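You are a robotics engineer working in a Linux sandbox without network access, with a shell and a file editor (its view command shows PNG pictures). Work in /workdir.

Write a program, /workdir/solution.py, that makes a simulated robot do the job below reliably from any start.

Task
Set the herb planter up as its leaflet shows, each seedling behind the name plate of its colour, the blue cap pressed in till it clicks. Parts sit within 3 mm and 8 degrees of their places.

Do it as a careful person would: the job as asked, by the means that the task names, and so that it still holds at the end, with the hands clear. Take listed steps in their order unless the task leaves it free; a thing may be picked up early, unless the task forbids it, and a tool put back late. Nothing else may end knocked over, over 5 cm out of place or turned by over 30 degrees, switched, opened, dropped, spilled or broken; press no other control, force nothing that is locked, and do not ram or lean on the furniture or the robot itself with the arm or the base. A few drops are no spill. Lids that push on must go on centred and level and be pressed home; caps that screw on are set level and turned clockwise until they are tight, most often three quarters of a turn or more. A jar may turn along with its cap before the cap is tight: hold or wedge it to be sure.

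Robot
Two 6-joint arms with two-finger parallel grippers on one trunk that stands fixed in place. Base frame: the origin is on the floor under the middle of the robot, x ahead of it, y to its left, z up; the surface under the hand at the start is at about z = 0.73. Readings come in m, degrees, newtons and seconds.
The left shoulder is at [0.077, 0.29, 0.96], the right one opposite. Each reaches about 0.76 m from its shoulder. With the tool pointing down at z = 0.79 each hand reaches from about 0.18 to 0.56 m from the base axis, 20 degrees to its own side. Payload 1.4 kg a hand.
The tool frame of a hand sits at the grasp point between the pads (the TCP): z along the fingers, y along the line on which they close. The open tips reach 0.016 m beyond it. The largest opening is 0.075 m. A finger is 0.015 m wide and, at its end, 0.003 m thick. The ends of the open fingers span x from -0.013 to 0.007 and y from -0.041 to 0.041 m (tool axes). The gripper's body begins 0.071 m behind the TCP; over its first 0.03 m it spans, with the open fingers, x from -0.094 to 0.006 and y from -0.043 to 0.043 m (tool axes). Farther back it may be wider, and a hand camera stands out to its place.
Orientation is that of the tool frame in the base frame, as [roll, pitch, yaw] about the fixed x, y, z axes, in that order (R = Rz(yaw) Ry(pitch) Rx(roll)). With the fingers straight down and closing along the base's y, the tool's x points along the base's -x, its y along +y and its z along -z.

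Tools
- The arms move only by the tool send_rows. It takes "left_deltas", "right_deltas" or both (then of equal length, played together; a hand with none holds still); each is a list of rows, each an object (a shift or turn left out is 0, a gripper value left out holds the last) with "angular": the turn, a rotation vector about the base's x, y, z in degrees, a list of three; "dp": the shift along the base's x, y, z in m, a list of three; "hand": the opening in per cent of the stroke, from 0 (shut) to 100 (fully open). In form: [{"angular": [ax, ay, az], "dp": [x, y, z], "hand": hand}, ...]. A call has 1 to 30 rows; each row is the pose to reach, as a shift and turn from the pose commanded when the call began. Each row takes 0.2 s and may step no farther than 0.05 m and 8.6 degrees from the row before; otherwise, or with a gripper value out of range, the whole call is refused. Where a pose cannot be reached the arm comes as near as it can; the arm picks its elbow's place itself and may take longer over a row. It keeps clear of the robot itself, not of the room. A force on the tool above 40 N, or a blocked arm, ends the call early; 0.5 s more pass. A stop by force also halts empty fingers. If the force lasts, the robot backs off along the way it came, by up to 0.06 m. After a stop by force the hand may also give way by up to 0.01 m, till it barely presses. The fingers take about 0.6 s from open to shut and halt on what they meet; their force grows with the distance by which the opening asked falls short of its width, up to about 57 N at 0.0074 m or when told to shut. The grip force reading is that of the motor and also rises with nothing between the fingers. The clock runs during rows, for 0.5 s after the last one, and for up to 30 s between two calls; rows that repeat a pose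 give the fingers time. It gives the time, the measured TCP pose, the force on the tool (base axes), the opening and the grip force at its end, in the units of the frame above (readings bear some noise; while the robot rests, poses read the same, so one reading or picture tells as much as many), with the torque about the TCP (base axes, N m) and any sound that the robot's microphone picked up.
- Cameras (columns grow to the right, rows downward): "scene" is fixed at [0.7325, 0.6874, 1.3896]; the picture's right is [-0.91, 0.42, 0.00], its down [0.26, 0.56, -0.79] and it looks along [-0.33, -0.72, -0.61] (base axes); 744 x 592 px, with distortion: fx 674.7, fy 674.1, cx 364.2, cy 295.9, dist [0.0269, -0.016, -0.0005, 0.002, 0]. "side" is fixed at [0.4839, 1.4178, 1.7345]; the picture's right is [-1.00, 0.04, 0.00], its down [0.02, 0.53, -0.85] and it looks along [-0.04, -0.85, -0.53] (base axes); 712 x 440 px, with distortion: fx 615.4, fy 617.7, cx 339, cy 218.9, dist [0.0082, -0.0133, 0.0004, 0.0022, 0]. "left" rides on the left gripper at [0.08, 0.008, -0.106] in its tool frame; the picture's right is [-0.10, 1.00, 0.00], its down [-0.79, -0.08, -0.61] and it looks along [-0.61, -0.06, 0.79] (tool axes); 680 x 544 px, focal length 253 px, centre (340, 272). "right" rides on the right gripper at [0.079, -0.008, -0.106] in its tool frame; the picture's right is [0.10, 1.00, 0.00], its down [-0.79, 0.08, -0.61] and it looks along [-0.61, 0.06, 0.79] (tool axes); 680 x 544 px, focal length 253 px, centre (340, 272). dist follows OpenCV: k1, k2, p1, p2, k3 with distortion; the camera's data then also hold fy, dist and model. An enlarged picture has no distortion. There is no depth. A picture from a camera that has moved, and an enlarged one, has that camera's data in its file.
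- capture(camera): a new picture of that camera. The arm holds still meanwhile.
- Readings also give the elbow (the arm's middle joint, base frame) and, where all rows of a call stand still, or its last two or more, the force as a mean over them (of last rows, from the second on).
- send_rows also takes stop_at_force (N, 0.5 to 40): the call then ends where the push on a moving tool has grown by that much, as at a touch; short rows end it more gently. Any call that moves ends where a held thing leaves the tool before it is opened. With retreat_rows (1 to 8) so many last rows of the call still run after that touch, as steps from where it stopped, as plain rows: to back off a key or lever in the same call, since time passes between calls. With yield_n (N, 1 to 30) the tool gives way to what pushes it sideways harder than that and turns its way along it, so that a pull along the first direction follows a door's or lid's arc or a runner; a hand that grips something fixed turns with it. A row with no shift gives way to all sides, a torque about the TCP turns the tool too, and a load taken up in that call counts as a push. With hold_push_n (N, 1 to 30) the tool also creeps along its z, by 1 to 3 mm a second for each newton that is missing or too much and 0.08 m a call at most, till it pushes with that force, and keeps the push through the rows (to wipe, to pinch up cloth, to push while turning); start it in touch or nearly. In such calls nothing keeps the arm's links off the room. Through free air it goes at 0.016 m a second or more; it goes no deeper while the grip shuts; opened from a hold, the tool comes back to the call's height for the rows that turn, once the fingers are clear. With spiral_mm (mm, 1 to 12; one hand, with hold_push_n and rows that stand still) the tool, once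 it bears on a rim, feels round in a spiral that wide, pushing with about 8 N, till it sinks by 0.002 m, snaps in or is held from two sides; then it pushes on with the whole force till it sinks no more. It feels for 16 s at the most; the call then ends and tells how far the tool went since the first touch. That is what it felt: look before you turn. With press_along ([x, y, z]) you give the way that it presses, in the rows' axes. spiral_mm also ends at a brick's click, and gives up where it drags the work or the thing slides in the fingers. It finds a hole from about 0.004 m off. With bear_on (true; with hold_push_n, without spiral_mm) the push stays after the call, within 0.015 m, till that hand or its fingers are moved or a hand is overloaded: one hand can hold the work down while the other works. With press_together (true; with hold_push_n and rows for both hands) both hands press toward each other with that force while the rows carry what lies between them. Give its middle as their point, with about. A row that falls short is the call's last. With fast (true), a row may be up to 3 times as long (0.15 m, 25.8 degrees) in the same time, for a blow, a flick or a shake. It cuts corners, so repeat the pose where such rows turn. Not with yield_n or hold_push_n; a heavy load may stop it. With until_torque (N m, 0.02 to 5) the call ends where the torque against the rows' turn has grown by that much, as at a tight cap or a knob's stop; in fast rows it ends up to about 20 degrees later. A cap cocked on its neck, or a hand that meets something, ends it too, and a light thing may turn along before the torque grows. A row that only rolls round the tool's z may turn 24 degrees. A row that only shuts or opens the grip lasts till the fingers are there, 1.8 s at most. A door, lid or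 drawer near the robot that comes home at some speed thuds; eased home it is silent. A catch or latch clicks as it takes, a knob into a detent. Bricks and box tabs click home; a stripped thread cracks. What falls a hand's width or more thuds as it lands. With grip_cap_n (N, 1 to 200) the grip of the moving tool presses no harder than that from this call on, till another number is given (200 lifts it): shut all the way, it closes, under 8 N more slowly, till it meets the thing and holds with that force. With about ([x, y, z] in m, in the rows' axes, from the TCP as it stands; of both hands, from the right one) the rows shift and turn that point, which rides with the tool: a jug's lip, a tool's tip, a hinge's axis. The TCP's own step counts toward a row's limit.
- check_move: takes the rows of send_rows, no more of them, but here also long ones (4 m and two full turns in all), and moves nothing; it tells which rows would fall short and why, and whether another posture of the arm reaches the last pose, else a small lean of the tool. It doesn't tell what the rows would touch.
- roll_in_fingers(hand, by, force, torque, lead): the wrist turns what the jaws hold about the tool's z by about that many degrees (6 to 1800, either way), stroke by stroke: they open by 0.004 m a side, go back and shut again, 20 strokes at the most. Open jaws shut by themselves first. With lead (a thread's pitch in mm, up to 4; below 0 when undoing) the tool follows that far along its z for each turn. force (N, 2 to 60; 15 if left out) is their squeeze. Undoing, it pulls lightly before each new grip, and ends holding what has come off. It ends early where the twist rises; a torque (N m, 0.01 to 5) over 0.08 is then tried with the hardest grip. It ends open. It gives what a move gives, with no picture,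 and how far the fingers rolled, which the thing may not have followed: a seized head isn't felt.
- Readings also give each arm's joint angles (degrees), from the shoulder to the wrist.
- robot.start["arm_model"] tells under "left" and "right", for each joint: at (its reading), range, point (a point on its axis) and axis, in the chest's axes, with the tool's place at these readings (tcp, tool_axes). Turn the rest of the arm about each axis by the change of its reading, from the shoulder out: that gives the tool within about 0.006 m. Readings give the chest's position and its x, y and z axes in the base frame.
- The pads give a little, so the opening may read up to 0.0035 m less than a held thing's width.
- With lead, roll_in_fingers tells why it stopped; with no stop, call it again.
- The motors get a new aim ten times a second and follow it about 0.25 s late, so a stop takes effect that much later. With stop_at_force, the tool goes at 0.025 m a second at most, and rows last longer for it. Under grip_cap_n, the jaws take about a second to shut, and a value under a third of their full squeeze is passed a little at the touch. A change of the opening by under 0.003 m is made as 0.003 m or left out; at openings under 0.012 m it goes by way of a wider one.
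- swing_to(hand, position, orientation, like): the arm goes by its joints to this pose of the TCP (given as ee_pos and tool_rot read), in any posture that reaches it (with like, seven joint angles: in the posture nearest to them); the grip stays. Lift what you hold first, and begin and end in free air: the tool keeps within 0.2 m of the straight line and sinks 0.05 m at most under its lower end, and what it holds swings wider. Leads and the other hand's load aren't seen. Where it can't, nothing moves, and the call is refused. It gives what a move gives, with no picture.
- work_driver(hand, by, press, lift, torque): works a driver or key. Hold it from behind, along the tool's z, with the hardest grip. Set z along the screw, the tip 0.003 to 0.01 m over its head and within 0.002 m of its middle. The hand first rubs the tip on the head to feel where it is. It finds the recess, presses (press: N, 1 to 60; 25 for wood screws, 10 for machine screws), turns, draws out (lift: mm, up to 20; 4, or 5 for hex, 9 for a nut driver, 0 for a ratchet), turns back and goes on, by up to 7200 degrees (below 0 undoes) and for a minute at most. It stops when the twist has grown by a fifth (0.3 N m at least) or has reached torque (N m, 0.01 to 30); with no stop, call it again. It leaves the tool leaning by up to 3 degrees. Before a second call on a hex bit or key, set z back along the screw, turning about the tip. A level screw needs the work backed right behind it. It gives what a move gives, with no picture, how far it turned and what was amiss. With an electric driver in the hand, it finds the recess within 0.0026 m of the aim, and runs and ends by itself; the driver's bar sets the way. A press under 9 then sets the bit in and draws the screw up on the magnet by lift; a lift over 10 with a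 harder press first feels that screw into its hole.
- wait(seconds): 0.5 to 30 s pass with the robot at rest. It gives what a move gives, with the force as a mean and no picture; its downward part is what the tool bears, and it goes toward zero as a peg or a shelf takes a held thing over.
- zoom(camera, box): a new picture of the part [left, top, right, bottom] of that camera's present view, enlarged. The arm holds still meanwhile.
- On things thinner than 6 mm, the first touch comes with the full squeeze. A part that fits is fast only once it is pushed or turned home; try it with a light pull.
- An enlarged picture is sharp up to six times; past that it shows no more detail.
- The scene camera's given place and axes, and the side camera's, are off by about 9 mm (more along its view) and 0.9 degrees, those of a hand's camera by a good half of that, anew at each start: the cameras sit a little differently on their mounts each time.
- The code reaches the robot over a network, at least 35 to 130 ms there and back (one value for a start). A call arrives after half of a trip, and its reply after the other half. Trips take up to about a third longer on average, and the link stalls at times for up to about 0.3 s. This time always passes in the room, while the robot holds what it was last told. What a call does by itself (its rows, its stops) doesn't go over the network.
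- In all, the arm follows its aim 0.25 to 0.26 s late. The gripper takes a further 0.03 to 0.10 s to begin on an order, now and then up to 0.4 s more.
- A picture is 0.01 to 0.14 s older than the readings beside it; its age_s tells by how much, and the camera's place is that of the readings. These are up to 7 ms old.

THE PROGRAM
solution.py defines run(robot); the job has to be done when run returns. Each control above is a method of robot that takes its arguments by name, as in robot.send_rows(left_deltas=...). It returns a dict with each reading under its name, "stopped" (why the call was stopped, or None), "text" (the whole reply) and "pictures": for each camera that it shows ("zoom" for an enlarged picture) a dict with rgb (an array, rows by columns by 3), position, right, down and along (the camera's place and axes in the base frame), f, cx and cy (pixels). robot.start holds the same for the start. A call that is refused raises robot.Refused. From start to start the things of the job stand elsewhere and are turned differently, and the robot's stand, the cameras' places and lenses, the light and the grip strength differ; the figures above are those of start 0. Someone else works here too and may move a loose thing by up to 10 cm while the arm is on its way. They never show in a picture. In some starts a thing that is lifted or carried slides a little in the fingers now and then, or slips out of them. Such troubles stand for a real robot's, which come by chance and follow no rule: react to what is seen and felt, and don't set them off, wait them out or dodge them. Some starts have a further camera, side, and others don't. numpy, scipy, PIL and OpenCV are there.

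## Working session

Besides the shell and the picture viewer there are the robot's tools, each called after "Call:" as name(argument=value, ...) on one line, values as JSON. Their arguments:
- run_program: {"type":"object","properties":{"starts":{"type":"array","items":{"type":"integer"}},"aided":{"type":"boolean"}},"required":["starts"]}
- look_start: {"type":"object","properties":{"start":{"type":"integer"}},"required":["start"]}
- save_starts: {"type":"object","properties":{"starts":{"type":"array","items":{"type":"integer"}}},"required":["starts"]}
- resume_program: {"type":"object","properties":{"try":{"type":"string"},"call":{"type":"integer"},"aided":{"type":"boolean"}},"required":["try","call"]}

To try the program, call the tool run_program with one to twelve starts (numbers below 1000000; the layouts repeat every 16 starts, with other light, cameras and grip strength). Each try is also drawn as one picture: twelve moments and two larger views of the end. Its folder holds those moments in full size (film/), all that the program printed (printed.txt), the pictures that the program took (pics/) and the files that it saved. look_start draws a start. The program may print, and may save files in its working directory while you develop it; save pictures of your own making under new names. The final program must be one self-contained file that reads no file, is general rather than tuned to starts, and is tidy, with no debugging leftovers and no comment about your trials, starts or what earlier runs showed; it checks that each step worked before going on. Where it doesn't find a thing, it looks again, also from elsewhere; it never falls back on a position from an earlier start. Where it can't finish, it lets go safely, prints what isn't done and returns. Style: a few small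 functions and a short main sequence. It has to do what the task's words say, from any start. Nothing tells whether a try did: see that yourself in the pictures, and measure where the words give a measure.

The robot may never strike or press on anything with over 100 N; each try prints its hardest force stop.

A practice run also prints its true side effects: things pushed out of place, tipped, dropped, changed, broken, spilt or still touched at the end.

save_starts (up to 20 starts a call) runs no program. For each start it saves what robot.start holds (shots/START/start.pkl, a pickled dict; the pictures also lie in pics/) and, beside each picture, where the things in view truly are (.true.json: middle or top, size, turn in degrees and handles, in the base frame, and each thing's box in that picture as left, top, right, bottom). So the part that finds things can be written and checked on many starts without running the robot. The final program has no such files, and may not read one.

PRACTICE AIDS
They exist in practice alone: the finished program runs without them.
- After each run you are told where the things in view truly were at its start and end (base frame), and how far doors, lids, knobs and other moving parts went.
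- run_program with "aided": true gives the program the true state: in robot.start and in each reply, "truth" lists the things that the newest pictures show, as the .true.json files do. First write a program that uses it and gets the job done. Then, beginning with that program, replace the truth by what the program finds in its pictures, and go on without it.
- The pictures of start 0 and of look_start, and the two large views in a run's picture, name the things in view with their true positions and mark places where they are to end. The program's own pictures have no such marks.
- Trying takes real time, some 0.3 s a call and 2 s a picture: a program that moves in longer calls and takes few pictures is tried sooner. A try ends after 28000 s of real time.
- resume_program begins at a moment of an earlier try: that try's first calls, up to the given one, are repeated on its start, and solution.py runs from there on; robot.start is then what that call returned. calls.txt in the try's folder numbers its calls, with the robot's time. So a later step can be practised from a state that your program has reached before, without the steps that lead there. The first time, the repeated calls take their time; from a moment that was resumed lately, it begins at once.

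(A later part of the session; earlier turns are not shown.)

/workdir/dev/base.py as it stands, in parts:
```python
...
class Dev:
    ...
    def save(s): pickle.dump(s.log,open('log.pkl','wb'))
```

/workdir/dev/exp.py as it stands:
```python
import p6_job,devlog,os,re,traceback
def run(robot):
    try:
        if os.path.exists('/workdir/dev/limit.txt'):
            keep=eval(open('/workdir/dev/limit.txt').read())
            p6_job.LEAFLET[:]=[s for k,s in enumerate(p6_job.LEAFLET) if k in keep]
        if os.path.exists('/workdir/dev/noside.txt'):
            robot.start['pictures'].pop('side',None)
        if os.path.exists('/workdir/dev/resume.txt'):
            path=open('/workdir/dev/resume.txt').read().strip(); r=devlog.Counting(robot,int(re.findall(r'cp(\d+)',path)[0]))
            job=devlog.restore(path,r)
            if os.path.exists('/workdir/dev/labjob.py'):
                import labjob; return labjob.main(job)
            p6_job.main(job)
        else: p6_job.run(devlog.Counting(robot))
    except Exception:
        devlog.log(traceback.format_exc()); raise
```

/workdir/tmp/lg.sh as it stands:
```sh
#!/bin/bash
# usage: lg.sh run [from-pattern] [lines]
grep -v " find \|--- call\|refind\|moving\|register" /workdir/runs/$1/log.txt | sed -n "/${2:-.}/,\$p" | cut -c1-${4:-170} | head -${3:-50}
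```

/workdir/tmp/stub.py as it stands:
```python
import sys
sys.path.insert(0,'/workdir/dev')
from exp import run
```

View /workdir/tmp/v.png

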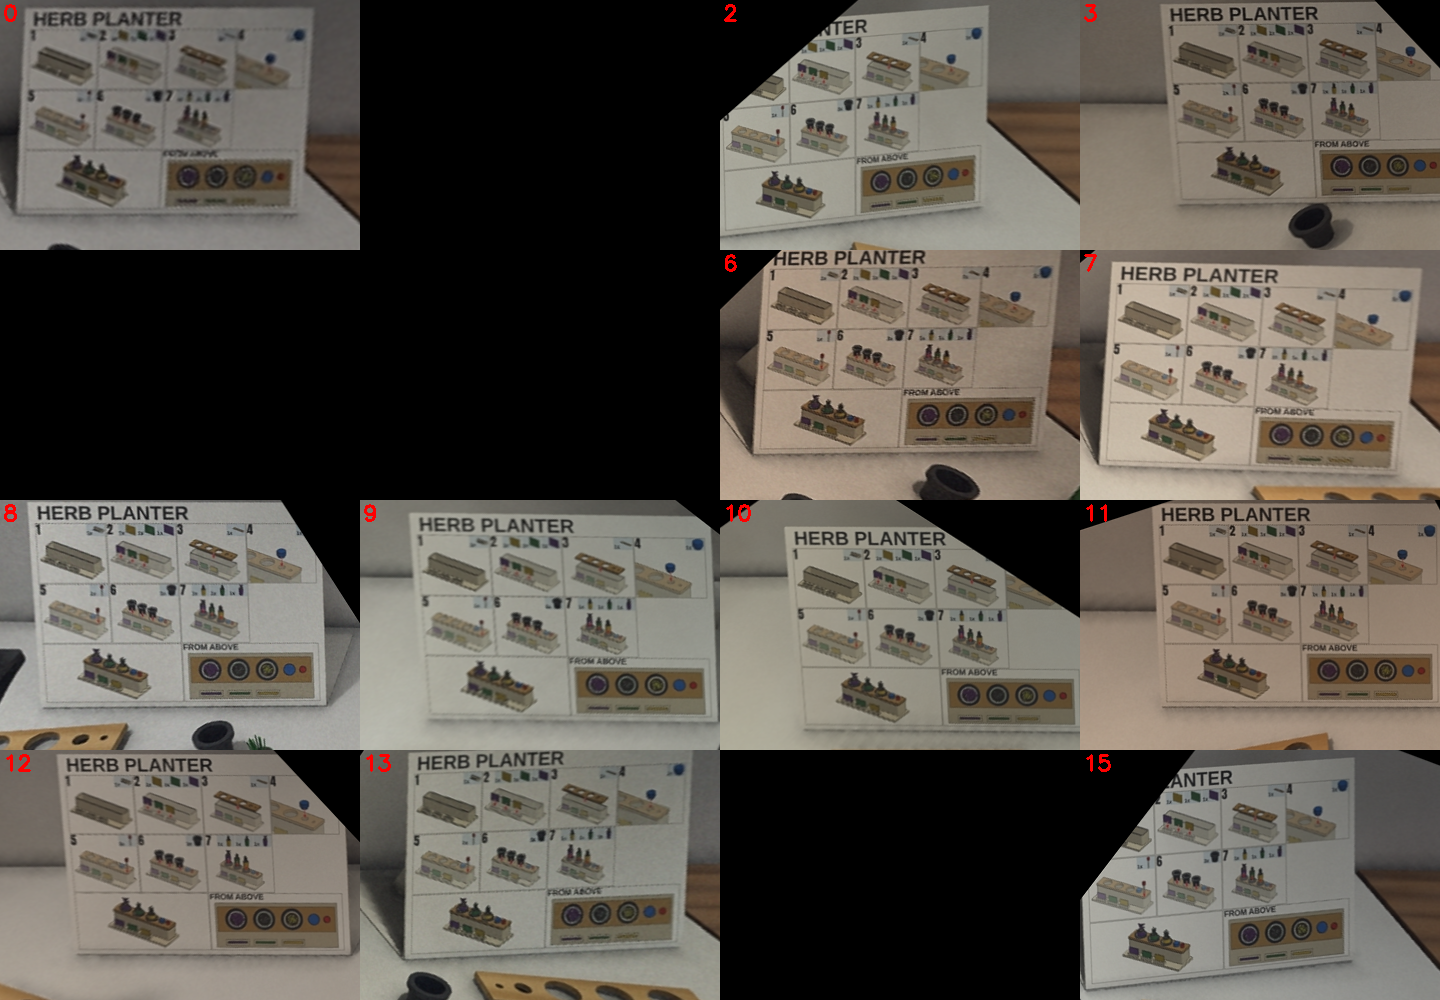

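Call:
run_program(starts=[270,263,271,269,261,264,256,259,266,268])

```text
start 270: the program ran to its end; ended at 670 s after 684 calls; force stops 0; side effects: none; picture: runs/057_start270/film.png
truly, at the start (base frame, m): planter lid middle [0.63, 0.162, 0.738], turned 161.0 degrees; growing cup middle [0.321, 0.142, 0.752], turned -22.0 degrees; basil seedling middle [0.677, -0.07, 0.772], turned 136.0 degrees; basil name plate middle [0.431, -0.077, 0.754], turned -40.0 degrees; growing cup middle [0.398, 0.315, 0.752], turned 107.0 degrees; chives seedling middle [0.723, -0.026, 0.772], turned 45.0 degrees; chives name plate middle [0.317, 0.02, 0.754], turned -40.0 degrees; growing cup middle [0.268, 0.22, 0.752], turned -89.0 degrees; thyme seedling middle [0.618, -0.116, 0.772], turned -16.0 degrees; thyme name plate middle [0.374, -0.029, 0.754], turned -40.0 degrees; dipstick middle [0.522, -0.172, 0.77], turned -50.0 degrees; filler cap middle [0.58, -0.226, 0.74], turned -65.0 degrees; label rack middle [0.374, -0.029, 0.738], turned -40.0 degrees; lemon jar middle [0.247, 0.325, 0.753], turned -45.0 degrees; plum jar middle [0.187, 0.265, 0.753], turned -63.0 degrees; fig jar middle [0.308, 0.385, 0.753], turned -27.0 degrees
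truly, at the end (base frame, m): planter lid middle [0.533, 0.051, 0.793], turned -46.0 degrees; growing cup middle [0.513, 0.071, 0.787], turned -34.0 degrees; basil seedling middle [0.469, 0.117, 0.811], turned 150.0 degrees; basil name plate middle [0.429, 0.081, 0.756], turned -46.0 degrees; growing cup middle [0.469, 0.117, 0.787], turned 61.0 degrees; chives seedling middle [0.514, 0.071, 0.811], turned 47.0 degrees; chives name plate middle [0.473, 0.035, 0.756], turned -46.0 degrees; growing cup middle [0.558, 0.025, 0.787], turned -149.0 degrees; thyme seedling middle [0.558, 0.025, 0.811], turned 8.0 degrees; thyme name plate middle [0.518, -0.012, 0.756], turned -46.0 degrees; dipstick middle [0.614, -0.032, 0.783], turned -39.0 degrees; filler cap middle [0.592, -0.01, 0.804], turned -53.0 degrees; address label middle [0.368, 0.495, 0.805], turned -45.0 degrees; fig jar middle [0.308, 0.385, 0.753], turned -27.0 degrees; lemon jar middle [0.247, 0.325, 0.753], turned -45.0 degrees; lime jar middle [0.247, 0.445, 0.753], turned -36.0 degrees
The planter is set up.

start 263: the program ran to its end; ended at 658 s after 638 calls; force stops 0; side effects: none; picture: runs/057_start263/film.png
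truly, at the start (base frame, m): planter lid middle [0.646, -0.062, 0.738], turned 89.0 degrees; growing cup middle [0.475, 0.21, 0.752], turned 129.0 degrees; basil seedling middle [0.492, -0.219, 0.772], turned -115.0 degrees; basil name plate middle [0.336, -0.005, 0.754], turned -81.0 degrees; growing cup middle [0.569, 0.176, 0.752], turned 0.0 degrees; chives seedling middle [0.577, -0.16, 0.772], turned 90.0 degrees; chives name plate middle [0.312, 0.143, 0.754], turned -81.0 degrees; growing cup middle [0.494, 0.303, 0.752], turned 16.0 degrees; thyme seedling middle [0.402, -0.17, 0.772], turned -99.0 degrees; thyme name plate middle [0.324, 0.069, 0.754], turned -81.0 degrees; dipstick middle [0.299, -0.096, 0.77], turned -67.0 degrees; filler cap middle [0.382, -0.241, 0.74], turned -48.0 degrees; dipstick block middle [0.299, -0.096, 0.744], turned -67.0 degrees; planter trough middle [0.446, 0.01, 0.761], turned -90.0 degrees; label rack middle [0.324, 0.069, 0.738], turned -81.0 degrees; plum jar middle [0.37, 0.405, 0.753], turned -108.0 degrees
truly, at the end (base frame, m): planter lid middle [0.46, 0.01, 0.793], turned -90.0 degrees; growing cup middle [0.46, -0.027, 0.787], turned 105.0 degrees; basil seedling middle [0.461, 0.102, 0.811], turned -79.0 degrees; basil name plate middle [0.406, 0.102, 0.756], turned -90.0 degrees; growing cup middle [0.459, 0.036, 0.787], turned -73.0 degrees; chives seedling middle [0.458, 0.035, 0.811], turned 116.0 degrees; chives name plate middle [0.406, 0.038, 0.756], turned -90.0 degrees; growing cup middle [0.461, 0.101, 0.787], turned -68.0 degrees; thyme seedling middle [0.46, -0.026, 0.811], turned -87.0 degrees; thyme name plate middle [0.406, -0.026, 0.756], turned -90.0 degrees; dipstick middle [0.46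, -0.107, 0.783], turned -6.0 degrees; filler cap middle [0.46, -0.076, 0.804], turned -5.0 degrees; plum jar middle [0.37, 0.405, 0.753], turned -108.0 degrees; lemon jar middle [0.455, 0.405, 0.753], turned -90.0 degrees; cherry jar middle [0.37, 0.49, 0.753], turned -117.0 degrees; wooden tray middle [0.46, -0.42, 0.747], turned -90.0 degrees
The planter is set up.

start 271: the program ran to its end; ended at 815 s after 762 calls; force stops 0; side effects: none; picture: runs/057_start271/film.png
truly, at the start (base frame, m): planter lid middle [0.593, -0.086, 0.738], turned -144.0 degrees; growing cup middle [0.541, 0.181, 0.752], turned 42.0 degrees; basil seedling middle [0.32, -0.204, 0.772], turned -107.0 degrees; basil name plate middle [0.355, 0.014, 0.754], turned -126.0 degrees; growing cup middle [0.773, 0.079, 0.752], turned -21.0 degrees; chives seedling middle [0.388, -0.218, 0.772], turned 148.0 degrees; chives name plate middle [0.442, 0.136, 0.754], turned -126.0 degrees; growing cup middle [0.606, 0.213, 0.752], turned 44.0 degrees; thyme seedling middle [0.301, -0.119, 0.772], turned -156.0 degrees; thyme name plate middle [0.398, 0.075, 0.754], turned -126.0 degrees; dipstick middle [0.288, -0.032, 0.77], turned -137.0 degrees; filler cap middle [0.225, -0.115, 0.74], turned -26.0 degrees; dipstick block middle [0.288, -0.032, 0.744], turned -137.0 degrees; label rack middle [0.398, 0.075, 0.738], turned -126.0 degrees; planter trough middle [0.464, -0.025, 0.761], turned -135.0 degrees; wooden tray middle [0.17, -0.339, 0.747], turned -135.0 degrees
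truly, at the end (base frame, m): planter lid middle [0.474, -0.035, 0.793], turned -135.0 degrees; growing cup middle [0.493, -0.015, 0.787], turned 16.0 degrees; basil seedling middle [0.32, -0.204, 0.772], turned -107.0 degrees; basil name plate middle [0.501, 0.068, 0.756], turned -135.0 degrees; growing cup middle [0.817, 0.059, 0.752], turned -16.0 degrees; chives seedling middle [0.388, -0.218, 0.772], turned 148.0 degrees; chives name plate middle [0.455, 0.022, 0.756], turned -135.0 degrees; growing cup middle [0.539, 0.03, 0.787], turned 44.0 degrees; thyme seedling middle [0.301, -0.119, 0.772], turned -156.0 degrees; thyme name plate middle [0.411, -0.023, 0.756], turned -135.0 degrees; dipstick middle [0.393, -0.117, 0.783], turned -149.0 degrees; filler cap middle [0.413, -0.096, 0.804], turned -87.0 degrees; wooden tray middle [0.17, -0.339, 0.747], turned -135.0 degrees; label rack middle [0.399, 0.075, 0.738], turned -126.0 degrees; dipstick block middle [0.288, -0.032, 0.744], turned -137.0 degrees; planter trough middle [0.464, -0.026, 0.761], turned -135.0 degrees
Looking again, as the fingers missed the cup 3.
Looking again, as the fingers missed the cup 3.
Looking again, as the cup 3 is not to be seen.
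Looking again, as the cup 3 is out of reach.
Looking again, as the cup 3 is out of reach.
Looking again, as the cup 3 is not to be seen.
Looking again, as the cup 3 is not to be seen.
Looking again, as the cup 3 is out of reach.
Looking again, as the cup 3 is out of reach.
Looking again, as the cup 3 is out of reach.
Looking again, as the cup 3 is out of reach.
Looking again, as the cup 3 is out of reach.
Looking again, as the cup 3 is out of reach.
Looking again, as the cup 3 is out of reach.
Looking again, as the cup 3 is out of reach.
Looking again, as the cup 3 is out of reach.
Looking again, as the cup 3 is out of reach.
Looking again, as the cup 3 is out of reach.
Looking again, as the cup 3 is out of reach.
Not seen in place: cup 3, basil seedling, chives seedling, thyme seedling.

start 269: the program ran to its end; ended at 809 s after 820 calls; force stops 0; side effects: none; picture: runs/057_start269/film.png
truly, at the start (base frame, m): planter lid middle [0.585, -0.151, 0.738], turned 36.0 degrees; growing cup middle [0.599, 0.225, 0.752], turned -54.0 degrees; basil seedling middle [0.317, -0.216, 0.772], turned -138.0 degrees; basil name plate middle [0.366, 0.035, 0.754], turned -137.0 degrees; growing cup middle [0.695, 0.111, 0.752], turned -116.0 degrees; chives seedling middle [0.368, -0.192, 0.772], turned -148.0 degrees; chives name plate middle [0.475, 0.138, 0.754], turned -137.0 degrees; growing cup middle [0.747, 0.019, 0.752], turned 21.0 degrees; thyme seedling middle [0.319, -0.135, 0.772], turned -150.0 degrees; thyme name plate middle [0.421, 0.087, 0.754], turned -137.0 degrees; dipstick middle [0.272, -0.048, 0.77], turned -130.0 degrees; filler cap middle [0.246, -0.138, 0.74], turned -155.0 degrees; dipstick block middle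 [0.272, -0.048, 0.744], turned -130.0 degrees; planter trough middle [0.464, -0.026, 0.761], turned -135.0 degrees; label rack middle [0.421, 0.087, 0.738], turned -137.0 degrees; wooden tray middle [0.17, -0.339, 0.747], turned -135.0 degrees
truly, at the end (base frame, m): planter lid middle [0.474, -0.036, 0.793], turned -135.0 degrees; growing cup middle [0.494, -0.016, 0.787], turned -76.0 degrees; basil seedling middle [0.54, 0.029, 0.811], turned -100.0 degrees; basil name plate middle [0.501, 0.067, 0.756], turned -135.0 degrees; growing cup middle [0.539, 0.028, 0.787], turned -104.0 degrees; chives seedling middle [0.494, -0.016, 0.811], turned -137.0 degrees; chives name plate middle [0.455, 0.022, 0.756], turned -134.0 degrees; growing cup middle [0.449, -0.062, 0.787], turned -16.0 degrees; thyme seedling middle [0.449, -0.062, 0.811], turned -165.0 degrees; thyme name plate middle [0.41, -0.024, 0.756], turned -135.0 degrees; dipstick middle [0.393, -0.118, 0.783], turned -142.0 degrees; filler cap middle [0.413, -0.097, 0.804], turned 146.0 degrees; wooden tray middle [0.17, -0.339, 0.747], turned -135.0 degrees; label rack middle [0.422, 0.086, 0.738], turned -137.0 degrees; dipstick block middle [0.274, -0.045, 0.744], turned -130.0 degrees; planter trough middle [0.464, -0.026, 0.761], turned -135.0 degrees
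The planter is set up.

start 261: the program ran to its end; ended at 973 s after 944 calls; force stops 1, the hardest at 41 N; side effects: none; picture: runs/057_start261/film.png
truly, at the start (base frame, m): planter lid middle [0.488, 0.14, 0.738], turned -136.0 degrees; growing cup middle [0.32, -0.002, 0.752], turned -160.0 degrees; basil seedling middle [0.702, -0.198, 0.772], turned -37.0 degrees; basil name plate middle [0.509, -0.192, 0.754], turned -41.0 degrees; growing cup middle [0.48, 0.243, 0.752], turned -37.0 degrees; chives seedling middle [0.786, -0.102, 0.772], turned -20.0 degrees; chives name plate middle [0.396, -0.093, 0.754], turned -41.0 degrees; growing cup middle [0.359, 0.132, 0.752], turned 147.0 degrees; thyme seedling middle [0.656, -0.238, 0.772], turned -130.0 degrees; thyme name plate middle [0.453, -0.143, 0.754], turned -41.0 degrees; dipstick middle [0.546, -0.275, 0.77], turned -62.0 degrees; filler cap middle [0.622, -0.324, 0.74], turned -32.0 degrees; plum jar middle [0.223, 0.159, 0.753], turned -63.0 degrees; lemon jar middle [0.283, 0.219, 0.753], turned -45.0 degrees; cherry jar middle [0.163, 0.219, 0.753], turned -72.0 degrees; apricot jar middle [0.223, 0.279, 0.753], turned -54.0 degrees
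truly, at the end (base frame, m): planter lid middle [0.567, -0.057, 0.793], turned -45.0 degrees; growing cup middle [0.547, -0.037, 0.787], turned -159.0 degrees; basil seedling middle [0.502, 0.009, 0.811], turned -13.0 degrees; basil name plate middle [0.463, -0.03, 0.756], turned -46.0 degrees; growing cup middle [0.593, -0.082, 0.787], turned -170.0 degrees; chives seedling middle [0.547, -0.036, 0.811], turned -48.0 degrees; chives name plate middle [0.508, -0.075, 0.756], turned -45.0 degrees; growing cup middle [0.501, 0.009, 0.787], turned 123.0 degrees; thyme seedling middle [0.593, -0.083, 0.811], turned -119.0 degrees; thyme name plate middle [0.553, -0.12, 0.756], turned -45.0 degrees; dipstick middle [0.65, -0.139, 0.783], turned -62.0 degrees; filler cap middle [0.628, -0.117, 0.804], turned -32.0 degrees; address label middle [0.403, 0.389, 0.805], turned -45.0 degrees; fig jar middle [0.343, 0.279, 0.753], turned -27.0 degrees; lime jar middle [0.283, 0.339, 0.753], turned -36.0 degrees; label feeder middle [0.422, 0.407, 0.767], turned -45.0 degrees
Looking again, as the cup 3 is not where it was.
Looking again, as the fingers missed the cup 3.
Looking again, as the fingers missed the cup 3.
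The planter is set up.

start 264: the program ran to its end; ended at 675 s after 658 calls; force stops 0; side effects: none; picture: runs/057_start264/film.png
truly, at the start (base frame, m): planter lid middle [0.622, 0.107, 0.738], turned -82.0 degrees; growing cup middle [0.515, 0.141, 0.752], turned 13.0 degrees; basil seedling middle [0.449, -0.3, 0.772], turned -111.0 degrees; basil name plate middle [0.334, -0.078, 0.754], turned -79.0 degrees; growing cup middle [0.42, 0.126, 0.752], turned 52.0 degrees; chives seedling middle [0.572, -0.258, 0.772], turned 139.0 degrees; chives name plate middle [0.305, 0.069, 0.754], turned -79.0 degrees; growing cup middle [0.621, -0.174, 0.752], turned -74.0 degrees; thyme seedling middle [0.395, -0.29, 0.772], turned -90.0 degrees; thyme name plate middle [0.32, -0.004, 0.754], turned -79.0 degrees; dipstick middle [0.294, -0.194, 0.77], turned -87.0 degrees; filler cap middle [0.304, -0.29, 0.74], turned -75.0 degrees; label rack middle [0.32, -0.004, 0.738], turned -79.0 degrees; dipstick block middle [0.294, -0.194, 0.744], turned -87.0 degrees; plum jar middle [0.37, 0.305, 0.753], turned -108.0 degrees; planter trough middle [0.446, -0.09, 0.761], turned -90.0 degrees
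truly, at the end (base frame, m): planter lid middle [0.46, -0.091, 0.793], turned -90.0 degrees; growing cup middle [0.459, -0.126, 0.787], turned -10.0 degrees; basil seedling middle [0.46, 0.001, 0.811], turned -75.0 degrees; basil name plate middle [0.406, 0.002, 0.756], turned -90.0 degrees; growing cup middle [0.46, -0.063, 0.787], turned 27.0 degrees; chives seedling middle [0.461, -0.063, 0.811], turned 166.0 degrees; chives name plate middle [0.406, -0.063, 0.756], turned -90.0 degrees; growing cup middle [0.46, 0.001, 0.787], turned -20.0 degrees; thyme seedling middle [0.46, -0.126, 0.811], turned -66.0 degrees; thyme name plate middle [0.407, -0.126, 0.756], turned -90.0 degrees; dipstick middle [0.461, -0.207, 0.783], turned -27.0 degrees; filler cap middle [0.46, -0.177, 0.804], turned -117.0 degrees; plum jar middle [0.37, 0.305, 0.753], turned -108.0 degrees; cherry jar middle [0.37, 0.39, 0.753], turned -117.0 degrees; lemon jar middle [0.455, 0.305, 0.753], turned -90.0 degrees; apricot jar middle [0.455, 0.39, 0.753], turned -99.0 degrees
The planter is set up.

start 256: the program ran to its end; ended at 656 s after 683 calls; force stops 0; side effects: none; picture: runs/057_start256/film.png
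truly, at the start (base frame, m): planter lid middle [0.541, -0.115, 0.738], turned 41.0 degrees; growing cup middle [0.648, 0.197, 0.752], turned 88.0 degrees; basil seedling middle [0.34, -0.168, 0.772], turned 163.0 degrees; basil name plate middle [0.321, 0.049, 0.754], turned -138.0 degrees; growing cup middle [0.548, 0.158, 0.752], turned -19.0 degrees; chives seedling middle [0.415, -0.271, 0.772], turned -166.0 degrees; chives name plate middle [0.432, 0.15, 0.754], turned -138.0 degrees; growing cup middle [0.712, 0.023, 0.752], turned 175.0 degrees; thyme seedling middle [0.284, -0.136, 0.772], turned -150.0 degrees; thyme name plate middle [0.376, 0.1, 0.754], turned -138.0 degrees; dipstick middle [0.282, -0.018, 0.77], turned -126.0 degrees; filler cap middle [0.217, -0.115, 0.74], turned 85.0 degrees; dipstick block middle [0.282, -0.018, 0.744], turned -126.0 degrees; planter trough middle [0.464, -0.026, 0.761], turned -135.0 degrees; label rack middle [0.376, 0.1, 0.738], turned -138.0 degrees; wooden tray middle [0.17, -0.339, 0.747], turned -135.0 degrees
truly, at the end (base frame, m): planter lid middle [0.474, -0.036, 0.793], turned -135.0 degrees; growing cup middle [0.494, -0.016, 0.787], turned 88.0 degrees; basil seedling middle [0.539, 0.029, 0.811], turned -161.0 degrees; basil name plate middle [0.501, 0.068, 0.756], turned -136.0 degrees; growing cup middle [0.538, 0.029, 0.787], turned -31.0 degrees; chives seedling middle [0.494, -0.015, 0.811], turned -130.0 degrees; chives name plate middle [0.455, 0.022, 0.756], turned -135.0 degrees; growing cup middle [0.448, -0.061, 0.787], turned 129.0 degrees; thyme seedling middle [0.448, -0.062, 0.811], turned -173.0 degrees; thyme name plate middle [0.41, -0.023, 0.756], turned -135.0 degrees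; dipstick middle [0.393, -0.119, 0.783], turned -137.0 degrees; filler cap middle [0.413, -0.097, 0.804], turned 91.0 degrees; wooden tray middle [0.17, -0.339, 0.747], turned -135.0 degrees; label rack middle [0.379, 0.097, 0.738], turned -137.0 degrees; dipstick block middle [0.285, -0.014, 0.744], turned -126.0 degrees; planter trough middle [0.464, -0.026, 0.761], turned -135.0 degrees
The planter is set up.

start 259: the program ran to its end; ended at 791 s after 807 calls; force stops 0; side effects: none; picture: runs/057_start259/film.png
truly, at the start (base frame, m): planter lid middle [0.583, 0.15, 0.738], turned -46.0 degrees; growing cup middle [0.295, 0.153, 0.752], turned -88.0 degrees; basil seedling middle [0.712, -0.113, 0.772], turned -75.0 degrees; basil name plate middle [0.467, -0.103, 0.754], turned -45.0 degrees; growing cup middle [0.413, 0.315, 0.752], turned -113.0 degrees; chives seedling middle [0.753, -0.066, 0.772], turned -87.0 degrees; chives name plate middle [0.361, 0.003, 0.754], turned -45.0 degrees; growing cup middle [0.739, 0.132, 0.752], turned 137.0 degrees; thyme seedling middle [0.609, -0.131, 0.772], turned -30.0 degrees; thyme name plate middle [0.414, -0.05, 0.754], turned -45.0 degrees; dipstick middle [0.521, -0.165, 0.77], turned -30.0 degrees; filler cap middle [0.52, -0.082, 0.74], turned -34.0 degrees; label rack middle [0.414, -0.05, 0.738], turned -45.0 degrees; plum jar middle [0.187, 0.265, 0.753], turned -63.0 degrees; planter trough middle [0.52, 0.04, 0.761], turned -45.0 degrees; lemon jar middle [0.247, 0.325, 0.753], turned -45.0 degrees
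truly, at the end (base frame, m): planter lid middle [0.531, 0.051, 0.793], turned -45.0 degrees; growing cup middle [0.511, 0.071, 0.787], turned -88.0 degrees; basil seedling middle [0.467, 0.116, 0.811], turned -28.0 degrees; basil name plate middle [0.428, 0.078, 0.756], turned -45.0 degrees; growing cup middle [0.467, 0.117, 0.787], turned -165.0 degrees; chives seedling middle [0.512, 0.072, 0.811], turned 2.0 degrees; chives name plate middle [0.472, 0.033, 0.756], turned -46.0 degrees; growing cup middle [0.556, 0.026, 0.787], turned 136.0 degrees; thyme seedling middle [0.557, 0.024, 0.811], turned -6.0 degrees; thyme name plate middle [0.517, -0.013, 0.756], turned -45.0 degrees; dipstick middle [0.613, -0.032, 0.783], turned -18.0 degrees; filler cap middle [0.591, -0.01, 0.804], turned -28.0 degrees; address label middle [0.368, 0.495, 0.805], turned -45.0 degrees; fig jar middle [0.308, 0.385, 0.753], turned -27.0 degrees; lemon jar middle [0.247, 0.325, 0.753], turned -45.0 degrees; lime jar middle [0.247, 0.445, 0.753], turned -36.0 degrees
Looking again, as the cup 1 is not where it was.
The planter is set up.

start 266: the program ran to its end; ended at 737 s after 780 calls; force stops 0; side effects: none; picture: runs/057_start266/film.png
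truly, at the start (base frame, m): planter lid middle [0.672, 0.112, 0.738], turned 135.0 degrees; growing cup middle [0.265, 0.153, 0.752], turned -84.0 degrees; basil seedling middle [0.702, -0.122, 0.772], turned 90.0 degrees; basil name plate middle [0.441, -0.088, 0.754], turned -62.0 degrees; growing cup middle [0.376, 0.159, 0.752], turned -45.0 degrees; chives seedling middle [0.718, -0.027, 0.772], turned -141.0 degrees; chives name plate middle [0.371, 0.044, 0.754], turned -62.0 degrees; growing cup middle [0.396, 0.291, 0.752], turned 10.0 degrees; thyme seedling middle [0.624, -0.107, 0.772], turned 152.0 degrees; thyme name plate middle [0.406, -0.022, 0.754], turned -62.0 degrees; dipstick middle [0.538, -0.114, 0.77], turned -75.0 degrees; filler cap middle [0.593, -0.222, 0.74], turned -19.0 degrees; plum jar middle [0.187, 0.265, 0.753], turned -63.0 degrees; lemon jar middle [0.247, 0.325, 0.753], turned -45.0 degrees; label rack middle [0.406, -0.022, 0.738], turned -62.0 degrees; planter trough middle [0.52, 0.04, 0.761], turned -45.0 degrees
truly, at the end (base frame, m): planter lid middle [0.531, 0.05, 0.793], turned -45.0 degrees; growing cup middle [0.513, 0.069, 0.787], turned -61.0 degrees; basil seedling middle [0.467, 0.114, 0.811], turned 114.0 degrees; basil name plate middle [0.427, 0.077, 0.756], turned -44.0 degrees; growing cup middle [0.557, 0.024, 0.787], turned -64.0 degrees; chives seedling middle [0.514, 0.069, 0.811], turned -143.0 degrees; chives name plate middle [0.472, 0.031, 0.756], turned -45.0 degrees; growing cup middle [0.466, 0.114, 0.787], turned -38.0 degrees; thyme seedling middle [0.558, 0.023, 0.811], turned 164.0 degrees; thyme name plate middle [0.517, -0.014, 0.756], turned -45.0 degrees; dipstick middle [0.613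, -0.033, 0.783], turned -75.0 degrees; filler cap middle [0.592, -0.011, 0.804], turned 5.0 degrees; address label middle [0.368, 0.495, 0.805], turned -45.0 degrees; fig jar middle [0.308, 0.385, 0.753], turned -27.0 degrees; lemon jar middle [0.247, 0.325, 0.753], turned -45.0 degrees; lime jar middle [0.247, 0.445, 0.753], turned -36.0 degrees
The planter is set up.

start 268: the program ran to its end; ended at 653 s after 647 calls; force stops 0; side effects: none; picture: runs/057_start268/film.png
truly, at the start (base frame, m): planter lid middle [0.467, 0.259, 0.738], turned 118.0 degrees; growing cup middle [0.199, 0.132, 0.752], turned -124.0 degrees; basil seedling middle [0.614, 0.033, 0.772], turned -35.0 degrees; basil name plate middle [0.338, -0.07, 0.754], turned -52.0 degrees; growing cup middle [0.314, 0.182, 0.752], turned 150.0 degrees; chives seedling middle [0.62, -0.09, 0.772], turned -170.0 degrees; chives name plate middle [0.246, 0.048, 0.754], turned -52.0 degrees; growing cup middle [0.267, 0.296, 0.752], turned -50.0 degrees; thyme seedling middle [0.56, -0.12, 0.772], turned -174.0 degrees; thyme name plate middle [0.292, -0.011, 0.754], turned -52.0 degrees; dipstick middle [0.458, -0.105, 0.77], turned -69.0 degrees; filler cap middle [0.485, -0.167, 0.74], turned -36.0 degrees; label rack middle [0.292, -0.011, 0.738], turned -52.0 degrees; dipstick block middle [0.458, -0.105, 0.744], turned -69.0 degrees; fig jar middle [0.237, 0.385, 0.753], turned -27.0 degrees; lemon jar middle [0.177, 0.325, 0.753], turned -45.0 degrees
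truly, at the end (base frame, m): planter lid middle [0.46, 0.051, 0.793], turned -45.0 degrees; growing cup middle [0.395, 0.116, 0.787], turned -172.0 degrees; basil seedling middle [0.395, 0.116, 0.811], turned -23.0 degrees; basil name plate middle [0.356, 0.077, 0.756], turned -45.0 degrees; growing cup middle [0.44, 0.07, 0.787], turned 125.0 degrees; chives seedling middle [0.441, 0.071, 0.811], turned -145.0 degrees; chives name plate middle [0.401, 0.031, 0.756], turned -45.0 degrees; growing cup middle [0.485, 0.025, 0.787], turned 35.0 degrees; thyme seedling middle [0.486, 0.024, 0.811], turned -162.0 degrees; thyme name plate middle [0.447, -0.014, 0.756], turned -45.0 degrees; dipstick middle [0.543, -0.032, 0.783], turned -56.0 degrees; filler cap middle [0.52, -0.01, 0.804], turned -24.0 degrees; address label middle [0.297, 0.495, 0.805], turned -45.0 degrees; fig jar middle [0.237, 0.385, 0.753], turned -27.0 degrees; lemon jar middle [0.177, 0.325, 0.753], turned -45.0 degrees; label feeder middle [0.315, 0.513, 0.767], turned -45.0 degrees
The planter is set up.
```

```bash
cd /workdir; ls runs/057_start271/film; python3 -c "
from PIL import Image
import glob
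fs=sorted(glob.glob('runs/057_start271/film/*.png'))[4:12]
ims=[Image.open(f).convert('RGB').crop((150,20,560,360)) for f in fs]
o=Image.new('RGB',(410*4,680))
for k,i in enumerate(ims): o.paste(i,(410*(k%4),340*(k//4)))
o.save('tmp/v.png')"; cp tmp/stub.py solution.py
```

```text
00_0s.png
01_55s.png
02_85s.png
03_111s.png
04_145s.png
05_185s.png
06_263s.png
07_326s.png
08_403s.png
09_502s.png
10_660s.png
11_815s.png
```

View /workdir/tmp/v.png

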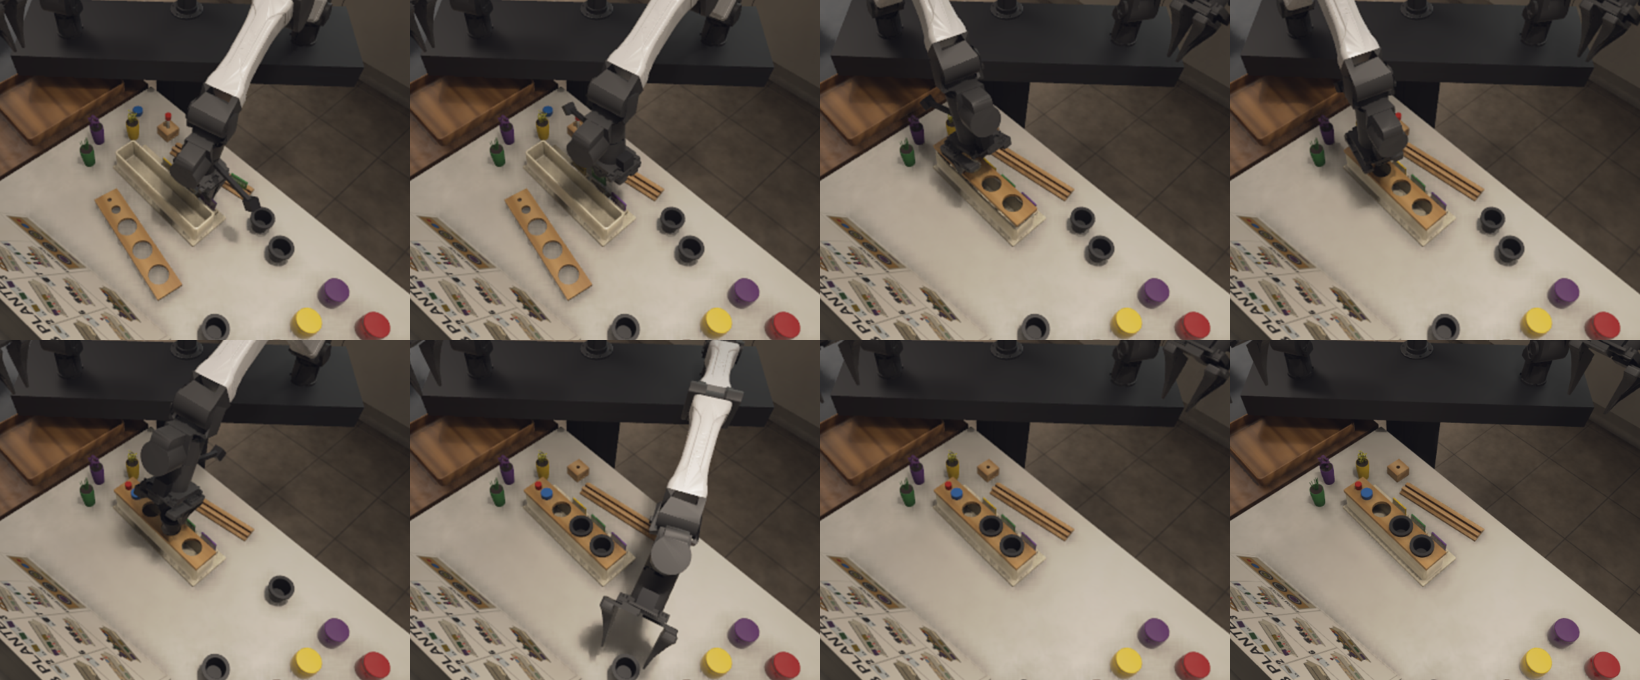

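Call:
run_program(starts=[271,261,263])

```text
start 271: the program ran to its end; ended at 574 s after 573 calls; force stops 0; side effects: none; picture: runs/058_start271/film.png
truly, at the start (base frame, m): planter lid middle [0.593, -0.086, 0.738], turned -144.0 degrees; growing cup middle [0.541, 0.181, 0.752], turned 42.0 degrees; basil seedling middle [0.32, -0.204, 0.772], turned -107.0 degrees; basil name plate middle [0.355, 0.014, 0.754], turned -126.0 degrees; growing cup middle [0.773, 0.079, 0.752], turned -21.0 degrees; chives seedling middle [0.388, -0.218, 0.772], turned 148.0 degrees; chives name plate middle [0.442, 0.136, 0.754], turned -126.0 degrees; growing cup middle [0.606, 0.213, 0.752], turned 44.0 degrees; thyme seedling middle [0.301, -0.119, 0.772], turned -156.0 degrees; thyme name plate middle [0.398, 0.075, 0.754], turned -126.0 degrees; dipstick middle [0.288, -0.032, 0.77], turned -137.0 degrees; filler cap middle [0.225, -0.115, 0.74], turned -26.0 degrees; dipstick block middle [0.288, -0.032, 0.744], turned -137.0 degrees; label rack middle [0.398, 0.075, 0.738], turned -126.0 degrees; planter trough middle [0.464, -0.025, 0.761], turned -135.0 degrees; wooden tray middle [0.17, -0.339, 0.747], turned -135.0 degrees
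truly, at the end (base frame, m): planter lid middle [0.473, -0.036, 0.793], turned -135.0 degrees; growing cup middle [0.493, -0.016, 0.787], turned 17.0 degrees; basil seedling middle [0.32, -0.204, 0.772], turned -107.0 degrees; basil name plate middle [0.501, 0.068, 0.756], turned -136.0 degrees; growing cup middle [0.794, 0.075, 0.752], turned 46.0 degrees; chives seedling middle [0.388, -0.218, 0.772], turned 148.0 degrees; chives name plate middle [0.455, 0.022, 0.756], turned -135.0 degrees; growing cup middle [0.537, 0.029, 0.787], turned 44.0 degrees; thyme seedling middle [0.301, -0.119, 0.772], turned -156.0 degrees; thyme name plate middle [0.411, -0.023, 0.756], turned -135.0 degrees; dipstick middle [0.391, -0.118, 0.783], turned -149.0 degrees; filler cap middle [0.412, -0.097, 0.804], turned -87.0 degrees; wooden tray middle [0.17, -0.339, 0.747], turned -135.0 degrees; label rack middle [0.4, 0.075, 0.738], turned -126.0 degrees; dipstick block middle [0.291, -0.03, 0.744], turned -137.0 degrees; planter trough middle [0.464, -0.025, 0.761], turned -135.0 degrees
Looking again, as the fingers missed the cup 3.
Looking again, as the cup 3 is out of reach.
Looking again, as the cup 3 is out of reach.
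Looking again, as the cup 3 is out of reach.
Looking again, as the cup 3 is out of reach.
Looking again, as the cup 3 is out of reach.
Looking again, as the cup 3 is out of reach.
Looking again, as the cup 3 is out of reach.
Looking again, as the cup 3 is out of reach.
Looking again, as the cup 3 is out of reach.
Looking again, as the cup 3 is out of reach.
Looking again, as the cup 3 is out of reach.
Looking again, as the cup 3 is out of reach.
Looking again, as the cup 3 is out of reach.
Looking again, as the cup 3 is out of reach.
Looking again, as the cup 3 is out of reach.
Looking again, as the cup 3 is out of reach.
Looking again, as the cup 3 is out of reach.
Looking again, as the cup 3 is out of reach.
Not seen in place: cup 3, basil seedling, chives seedling, thyme seedling.

start 261: the program ran to its end; ended at 900 s after 829 calls; force stops 0; side effects: none; picture: runs/058_start261/film.png
truly, at the start (base frame, m): planter lid middle [0.488, 0.14, 0.738], turned -136.0 degrees; growing cup middle [0.32, -0.002, 0.752], turned -160.0 degrees; basil seedling middle [0.702, -0.198, 0.772], turned -37.0 degrees; basil name plate middle [0.509, -0.192, 0.754], turned -41.0 degrees; growing cup middle [0.48, 0.243, 0.752], turned -37.0 degrees; chives seedling middle [0.786, -0.102, 0.772], turned -20.0 degrees; chives name plate middle [0.396, -0.093, 0.754], turned -41.0 degrees; growing cup middle [0.359, 0.132, 0.752], turned 147.0 degrees; thyme seedling middle [0.656, -0.238, 0.772], turned -130.0 degrees; thyme name plate middle [0.453, -0.143, 0.754], turned -41.0 degrees; dipstick middle [0.546, -0.275, 0.77], turned -62.0 degrees; filler cap middle [0.622, -0.324, 0.74], turned -32.0 degrees; plum jar middle [0.223, 0.159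, 0.753], turned -63.0 degrees; lemon jar middle [0.283, 0.219, 0.753], turned -45.0 degrees; cherry jar middle [0.163, 0.219, 0.753], turned -72.0 degrees; apricot jar middle [0.223, 0.279, 0.753], turned -54.0 degrees
truly, at the end (base frame, m): planter lid middle [0.567, -0.056, 0.793], turned -45.0 degrees; growing cup middle [0.593, -0.082, 0.787], turned 166.0 degrees; basil seedling middle [0.501, 0.006, 0.811], turned -13.0 degrees; basil name plate middle [0.463, -0.03, 0.756], turned -46.0 degrees; growing cup middle [0.547, -0.036, 0.787], turned -73.0 degrees; chives seedling middle [0.548, -0.036, 0.811], turned 34.0 degrees; chives name plate middle [0.508, -0.075, 0.756], turned -45.0 degrees; growing cup middle [0.502, 0.007, 0.787], turned 120.0 degrees; thyme seedling middle [0.594, -0.082, 0.811], turned -105.0 degrees; thyme name plate middle [0.553, -0.12, 0.756], turned -45.0 degrees; dipstick middle [0.65, -0.138, 0.783], turned -62.0 degrees; filler cap middle [0.628, -0.117, 0.804], turned -32.0 degrees; address label middle [0.403, 0.389, 0.805], turned -45.0 degrees; fig jar middle [0.343, 0.279, 0.753], turned -27.0 degrees; lime jar middle [0.283, 0.339, 0.753], turned -36.0 degrees; label feeder middle [0.421, 0.407, 0.767], turned -45.0 degrees
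The planter is set up.

start 263: the program ran to its end; ended at 776 s after 738 calls; force stops 1, the hardest at 43 N; side effects: none; picture: runs/058_start263/film.png
truly, at the start (base frame, m): planter lid middle [0.646, -0.062, 0.738], turned 89.0 degrees; growing cup middle [0.475, 0.21, 0.752], turned 129.0 degrees; basil seedling middle [0.492, -0.219, 0.772], turned -115.0 degrees; basil name plate middle [0.336, -0.005, 0.754], turned -81.0 degrees; growing cup middle [0.569, 0.176, 0.752], turned 0.0 degrees; chives seedling middle [0.577, -0.16, 0.772], turned 90.0 degrees; chives name plate middle [0.312, 0.143, 0.754], turned -81.0 degrees; growing cup middle [0.494, 0.303, 0.752], turned 16.0 degrees; thyme seedling middle [0.402, -0.17, 0.772], turned -99.0 degrees; thyme name plate middle [0.324, 0.069, 0.754], turned -81.0 degrees; dipstick middle [0.299, -0.096, 0.77], turned -67.0 degrees; filler cap middle [0.382, -0.241, 0.74], turned -48.0 degrees; dipstick block middle [0.299, -0.096, 0.744], turned -67.0 degrees; planter trough middle [0.446, 0.01, 0.761], turned -90.0 degrees; label rack middle [0.324, 0.069, 0.738], turned -81.0 degrees; plum jar middle [0.37, 0.405, 0.753], turned -108.0 degrees
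truly, at the end (base frame, m): planter lid middle [0.46, 0.009, 0.793], turned -90.0 degrees; growing cup middle [0.459, -0.027, 0.787], turned 101.0 degrees; basil seedling middle [0.461, 0.101, 0.811], turned -76.0 degrees; basil name plate middle [0.407, 0.102, 0.756], turned -90.0 degrees; growing cup middle [0.46, 0.037, 0.787], turned -70.0 degrees; chives seedling middle [0.461, 0.037, 0.811], turned 113.0 degrees; chives name plate middle [0.406, 0.038, 0.756], turned -91.0 degrees; growing cup middle [0.46, 0.101, 0.787], turned -68.0 degrees; thyme seedling middle [0.46, -0.027, 0.811], turned -87.0 degrees; thyme name plate middle [0.407, -0.026, 0.756], turned -90.0 degrees; dipstick middle [0.46, -0.107, 0.783], turned -6.0 degrees; filler cap middle [0.46, -0.077, 0.804], turned -5.0 degrees; plum jar middle [0.37, 0.405, 0.753], turned -108.0 degrees; lemon jar middle [0.455, 0.405, 0.753], turned -90.0 degrees; cherry jar middle [0.37, 0.49, 0.753], turned -117.0 degrees; wooden tray middle [0.46, -0.42, 0.747], turned -90.0 degrees
Looking again, as the fingers missed the lid.
Looking again, as the fingers missed the lid.
The planter is set up.
```

```bash
cd /workdir; cp tmp/fallback.py solution.py; grep -n "find cup\|call .* lid" runs/058_start271/log.txt | head -6 | cut -c1-120; tmp/lg.sh 058_start271 "\] lid " 2 170; tmp/lg.sh 058_start271 "\] cup 3 " 9 170; echo; tmp/lg.sh 058_start263 "\] lid " 34 190
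```

```text
8:[0 19s] find cup 1 1 0.96 0.96@600,215
10:[0 55s] find cup 2 4 1.05 1.05@540,182
11:[0 56s] find cup 3 4 1.04 1.04@773,78
86:[22 255s] --- call 190 lid
154:[48 519s] refind cup 2 0.91 0.89 [-0.1  0.1 -0.  -0.   0.   0.3]
185:[60 639s] refind cup 3 0.35 0.99 [13.1 -1.4 -0.   0.  -0.   0. ]
[22 270s] lid right final width 58 depth 7 [ 20.  524.5 -35.1 162.   -5.5 -15.1] [ 30.8 440.9  19.7 161.8  -4.9 -13.3]
[23 281s] pick 2 1.06 [ 2.4  0.2 42.6  0.1  0.1  0.2] [ 0.5  0.9 -3.1  1.1  1.1  0.4]
[56 592s] cup 3 left final width 51.40 depth 2 [-18.  602.8 -66.8 115.   -4.8  -3.3] [-29.9 430.1 -32.  128.1  47.9  29.4]
[56 600s] help True
[57 604s] pick 5 1.03 [-3.7  3.  52.6 -0.3  0.3 -1.4] [ 0.1 -0.2 -0.5 -0.1  0.2  0.9]
[58 608s] pick 2 0.95 [-5.   0.9 -1.2 -0.2  0.1 -0.2] [ 0.1 -1.1 -1.6 -0.4  0.2  0.9]
[59 612s] pick 2 0.96 [-4.5  1.5 -1.6  0.2 -0.2  0. ] [ 0.1 -1.2 -2.  -0.5  0.2  0.9]
[60 618s] pick 2 0.97 [-4.7  2.   2.3 -0.1 -0.2 -0.2] [ 0.1 -1.2 -1.2 -0.5  0.2  0.9]
[60 623s] TROUBLE the fingers missed the cup 3
[61 640s] TROUBLE the cup 3 is out of reach
[62 653s] TROUBLE the cup 3 is out of reach

[23 271s] lid right rest width 22 depth 7 [ 17.9 575.8 -44.9 154.4   8.8  16.7] [ 28.1 507.2   9.9 158.  -18.7 -32. ]
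[23 279s] help True
[24 284s] pick 5 1.04 [-16.3  -2.7  46.3  -1.4   0.3  -0.4] [ 1.2 -8.7  1.5 -2.8  2.   0.4]
[25 288s] pick 2 1.02 [-7.3 -4.1 -0.7 -0.1  0.1  0.4] [ 1.1 -9.2  1.2 -2.8  1.8  0.2]
[26 291s] pick 2 1.03 [-7.5 -1.8 -0.1  0.1 -0.1  0.2] [ 1.1 -9.   1.3 -2.9  1.7  0.3]
[27 294s] pick 2 0.98 [-8.4 -2.6 -1.2 -0.2  0.2 -0.1] [ 1.1 -9.1  1.3 -2.7  1.9  0.2]
[27 294s] TROUBLE the fingers missed the lid
[28 309s] lid right rest width 22 depth 7 [ 26.3 549.9 -73.  136.7  20.7  18.7] [ 36.9 413.6 -18.2 132.9  -3.   -1.8]
[29 316s] pick 2 1.07 [ 3.3  3.9 46.8 -1.2  0.4  0.2] [ 1.4 -2.7  3.3 -2.4  2.5  0.3]
[29 318s]   ! stopped in row 9 (right hand): the force on the tool passed its limit at 43 N (the readings are from after the stop); the commanded pose is now the measured one stopped in row 
[30 321s] pick 2 1.06 [ 2.8  8.1 42.4  0.5  0.1  1.9] [ 1.3 -3.   3.6 -2.5  2.5  0.3]
[30 321s] TROUBLE the fingers missed the lid
[31 339s] lid right rest width 22 depth 7 [ 11.6 554.7 -45.2 153.7   5.8  11.8] [ 40.8 391.1   9.6 179.1  29.1  80.1]
[32 348s] pick 2 1.05 [-0.4  4.2 44.8 -0.6  0.8  0.3] [ 1.1 -6.8  2.1 -2.8  1.8  0.3]
[33 352s] pick 2 0.95 [ 0.6 -1.7 -0.8 -0.2 -0.1 -0.1] [ 1.1 -6.5  2.  -2.8  1.8  0.4]
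[33 356s] held 20.40 0.78 [ 0.  -0.7  0.   1.1  0.1 -0.2]
[34 369s] hover [ 4.7  7.4 19.2 -0.1  0.   0.9] 1.12 [108. 103.  97.  95. 109.] [ 0.1 -0.6  0.4 -0.  -0.3 -0.1]
[35 377s] hover [-1.3 -2.9 -0.1 -0.4 -0.1 -0.3] 1.15 [105. 107.  94.  96. 108.] [ 0.1 -0.5  0.4 -0.  -0.3 -0.1]
[35 379s] lowering [-0.   0.5  0.6  0.2 -0.2  0.1]
[35 379s] lower 0.00 [-0.   0.5  0.6  0.2 -0.2  0.1]
[36 386s] placed [107. 108.  94. 105. 108.] [ 0.7 -0.9 -0.  -0.   0.   0. ]
[36 387s] lid left final width 58 depth 7 [-37.5 488.4  19.7 178.3 -10.6 -86.7] [-35.1 481.5  19.7 173.3   7.6  55.3]
[37 395s] pick 2 1.07 [-3.5  5.  43.9 -0.5 -0.3 -0.3] [ 1.1 -0.3 -3.5  0.4  0.6  0.5]
[38 400s] pick 2 1.07 [ 0.6 -0.2  1.3  0.   0.1  0.1] [ 1.2  0.2 -3.3  0.5  0.6  0.4]
[38 406s] held 57.10 1.07 [-0.  -0.  -0.1 -0.2 -0.1 -0.1]
[39 425s] hover [-1.6 -3.1 13.7 -1.2  0.8  0.6] 1.07 [105. 104.  97. 101. 104.] [-0.1  0.1 -0.1  0.   0.  -0.1]
[40 435s] hover [-0.3  1.   2.3  0.5 -0.1 -1. ] 1.08 [104. 103. 100.  98. 102.] [-0.1  0.  -0.1 -0.1  0.  -0.1]
[41 449s] hover [ 0.4  1.2  3.5  0.4 -0.3  0.3] 1.02 [102. 102.  97.  95. 104.] [-0.1  0.  -0.1 -0.2  0.  -0.1]
[42 460s] hover [-0.3 -0.  -0.2  0.2  0.1 -0.1] 1.06 [103. 105. 100.  99. 103.] [-0.1 -0.  -0.1 -0.3  0.  -0. ]
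[42 463s] press 4 {} [-0.1 -0.5 -0.3  0.1  0.1 -0.1] [0.1, 0.6, 1.4] 
[42 463s] lower 0.00 [-0.5  0.  -0.2  0.1 -0.1 -0.1]
[43 472s] placed [102. 103. 102.  98. 104.] [ 0.6 -0.5  0.1 -0.1  0.1 -0.1]
[43 472s] cap right final width 27 depth 6 [  9.1 350.9 -34.7 174.2   2.5  21.2] [ 28.7 484.8  29.4 173.6  -1.4  -0.8]
[44 482s] pick 2 0.91 [ 1.8  3.6 46.8 -0.1  0.1  0.6] [ 1.4 -6.2  2.3 -2.9  1.4  0.8]
```

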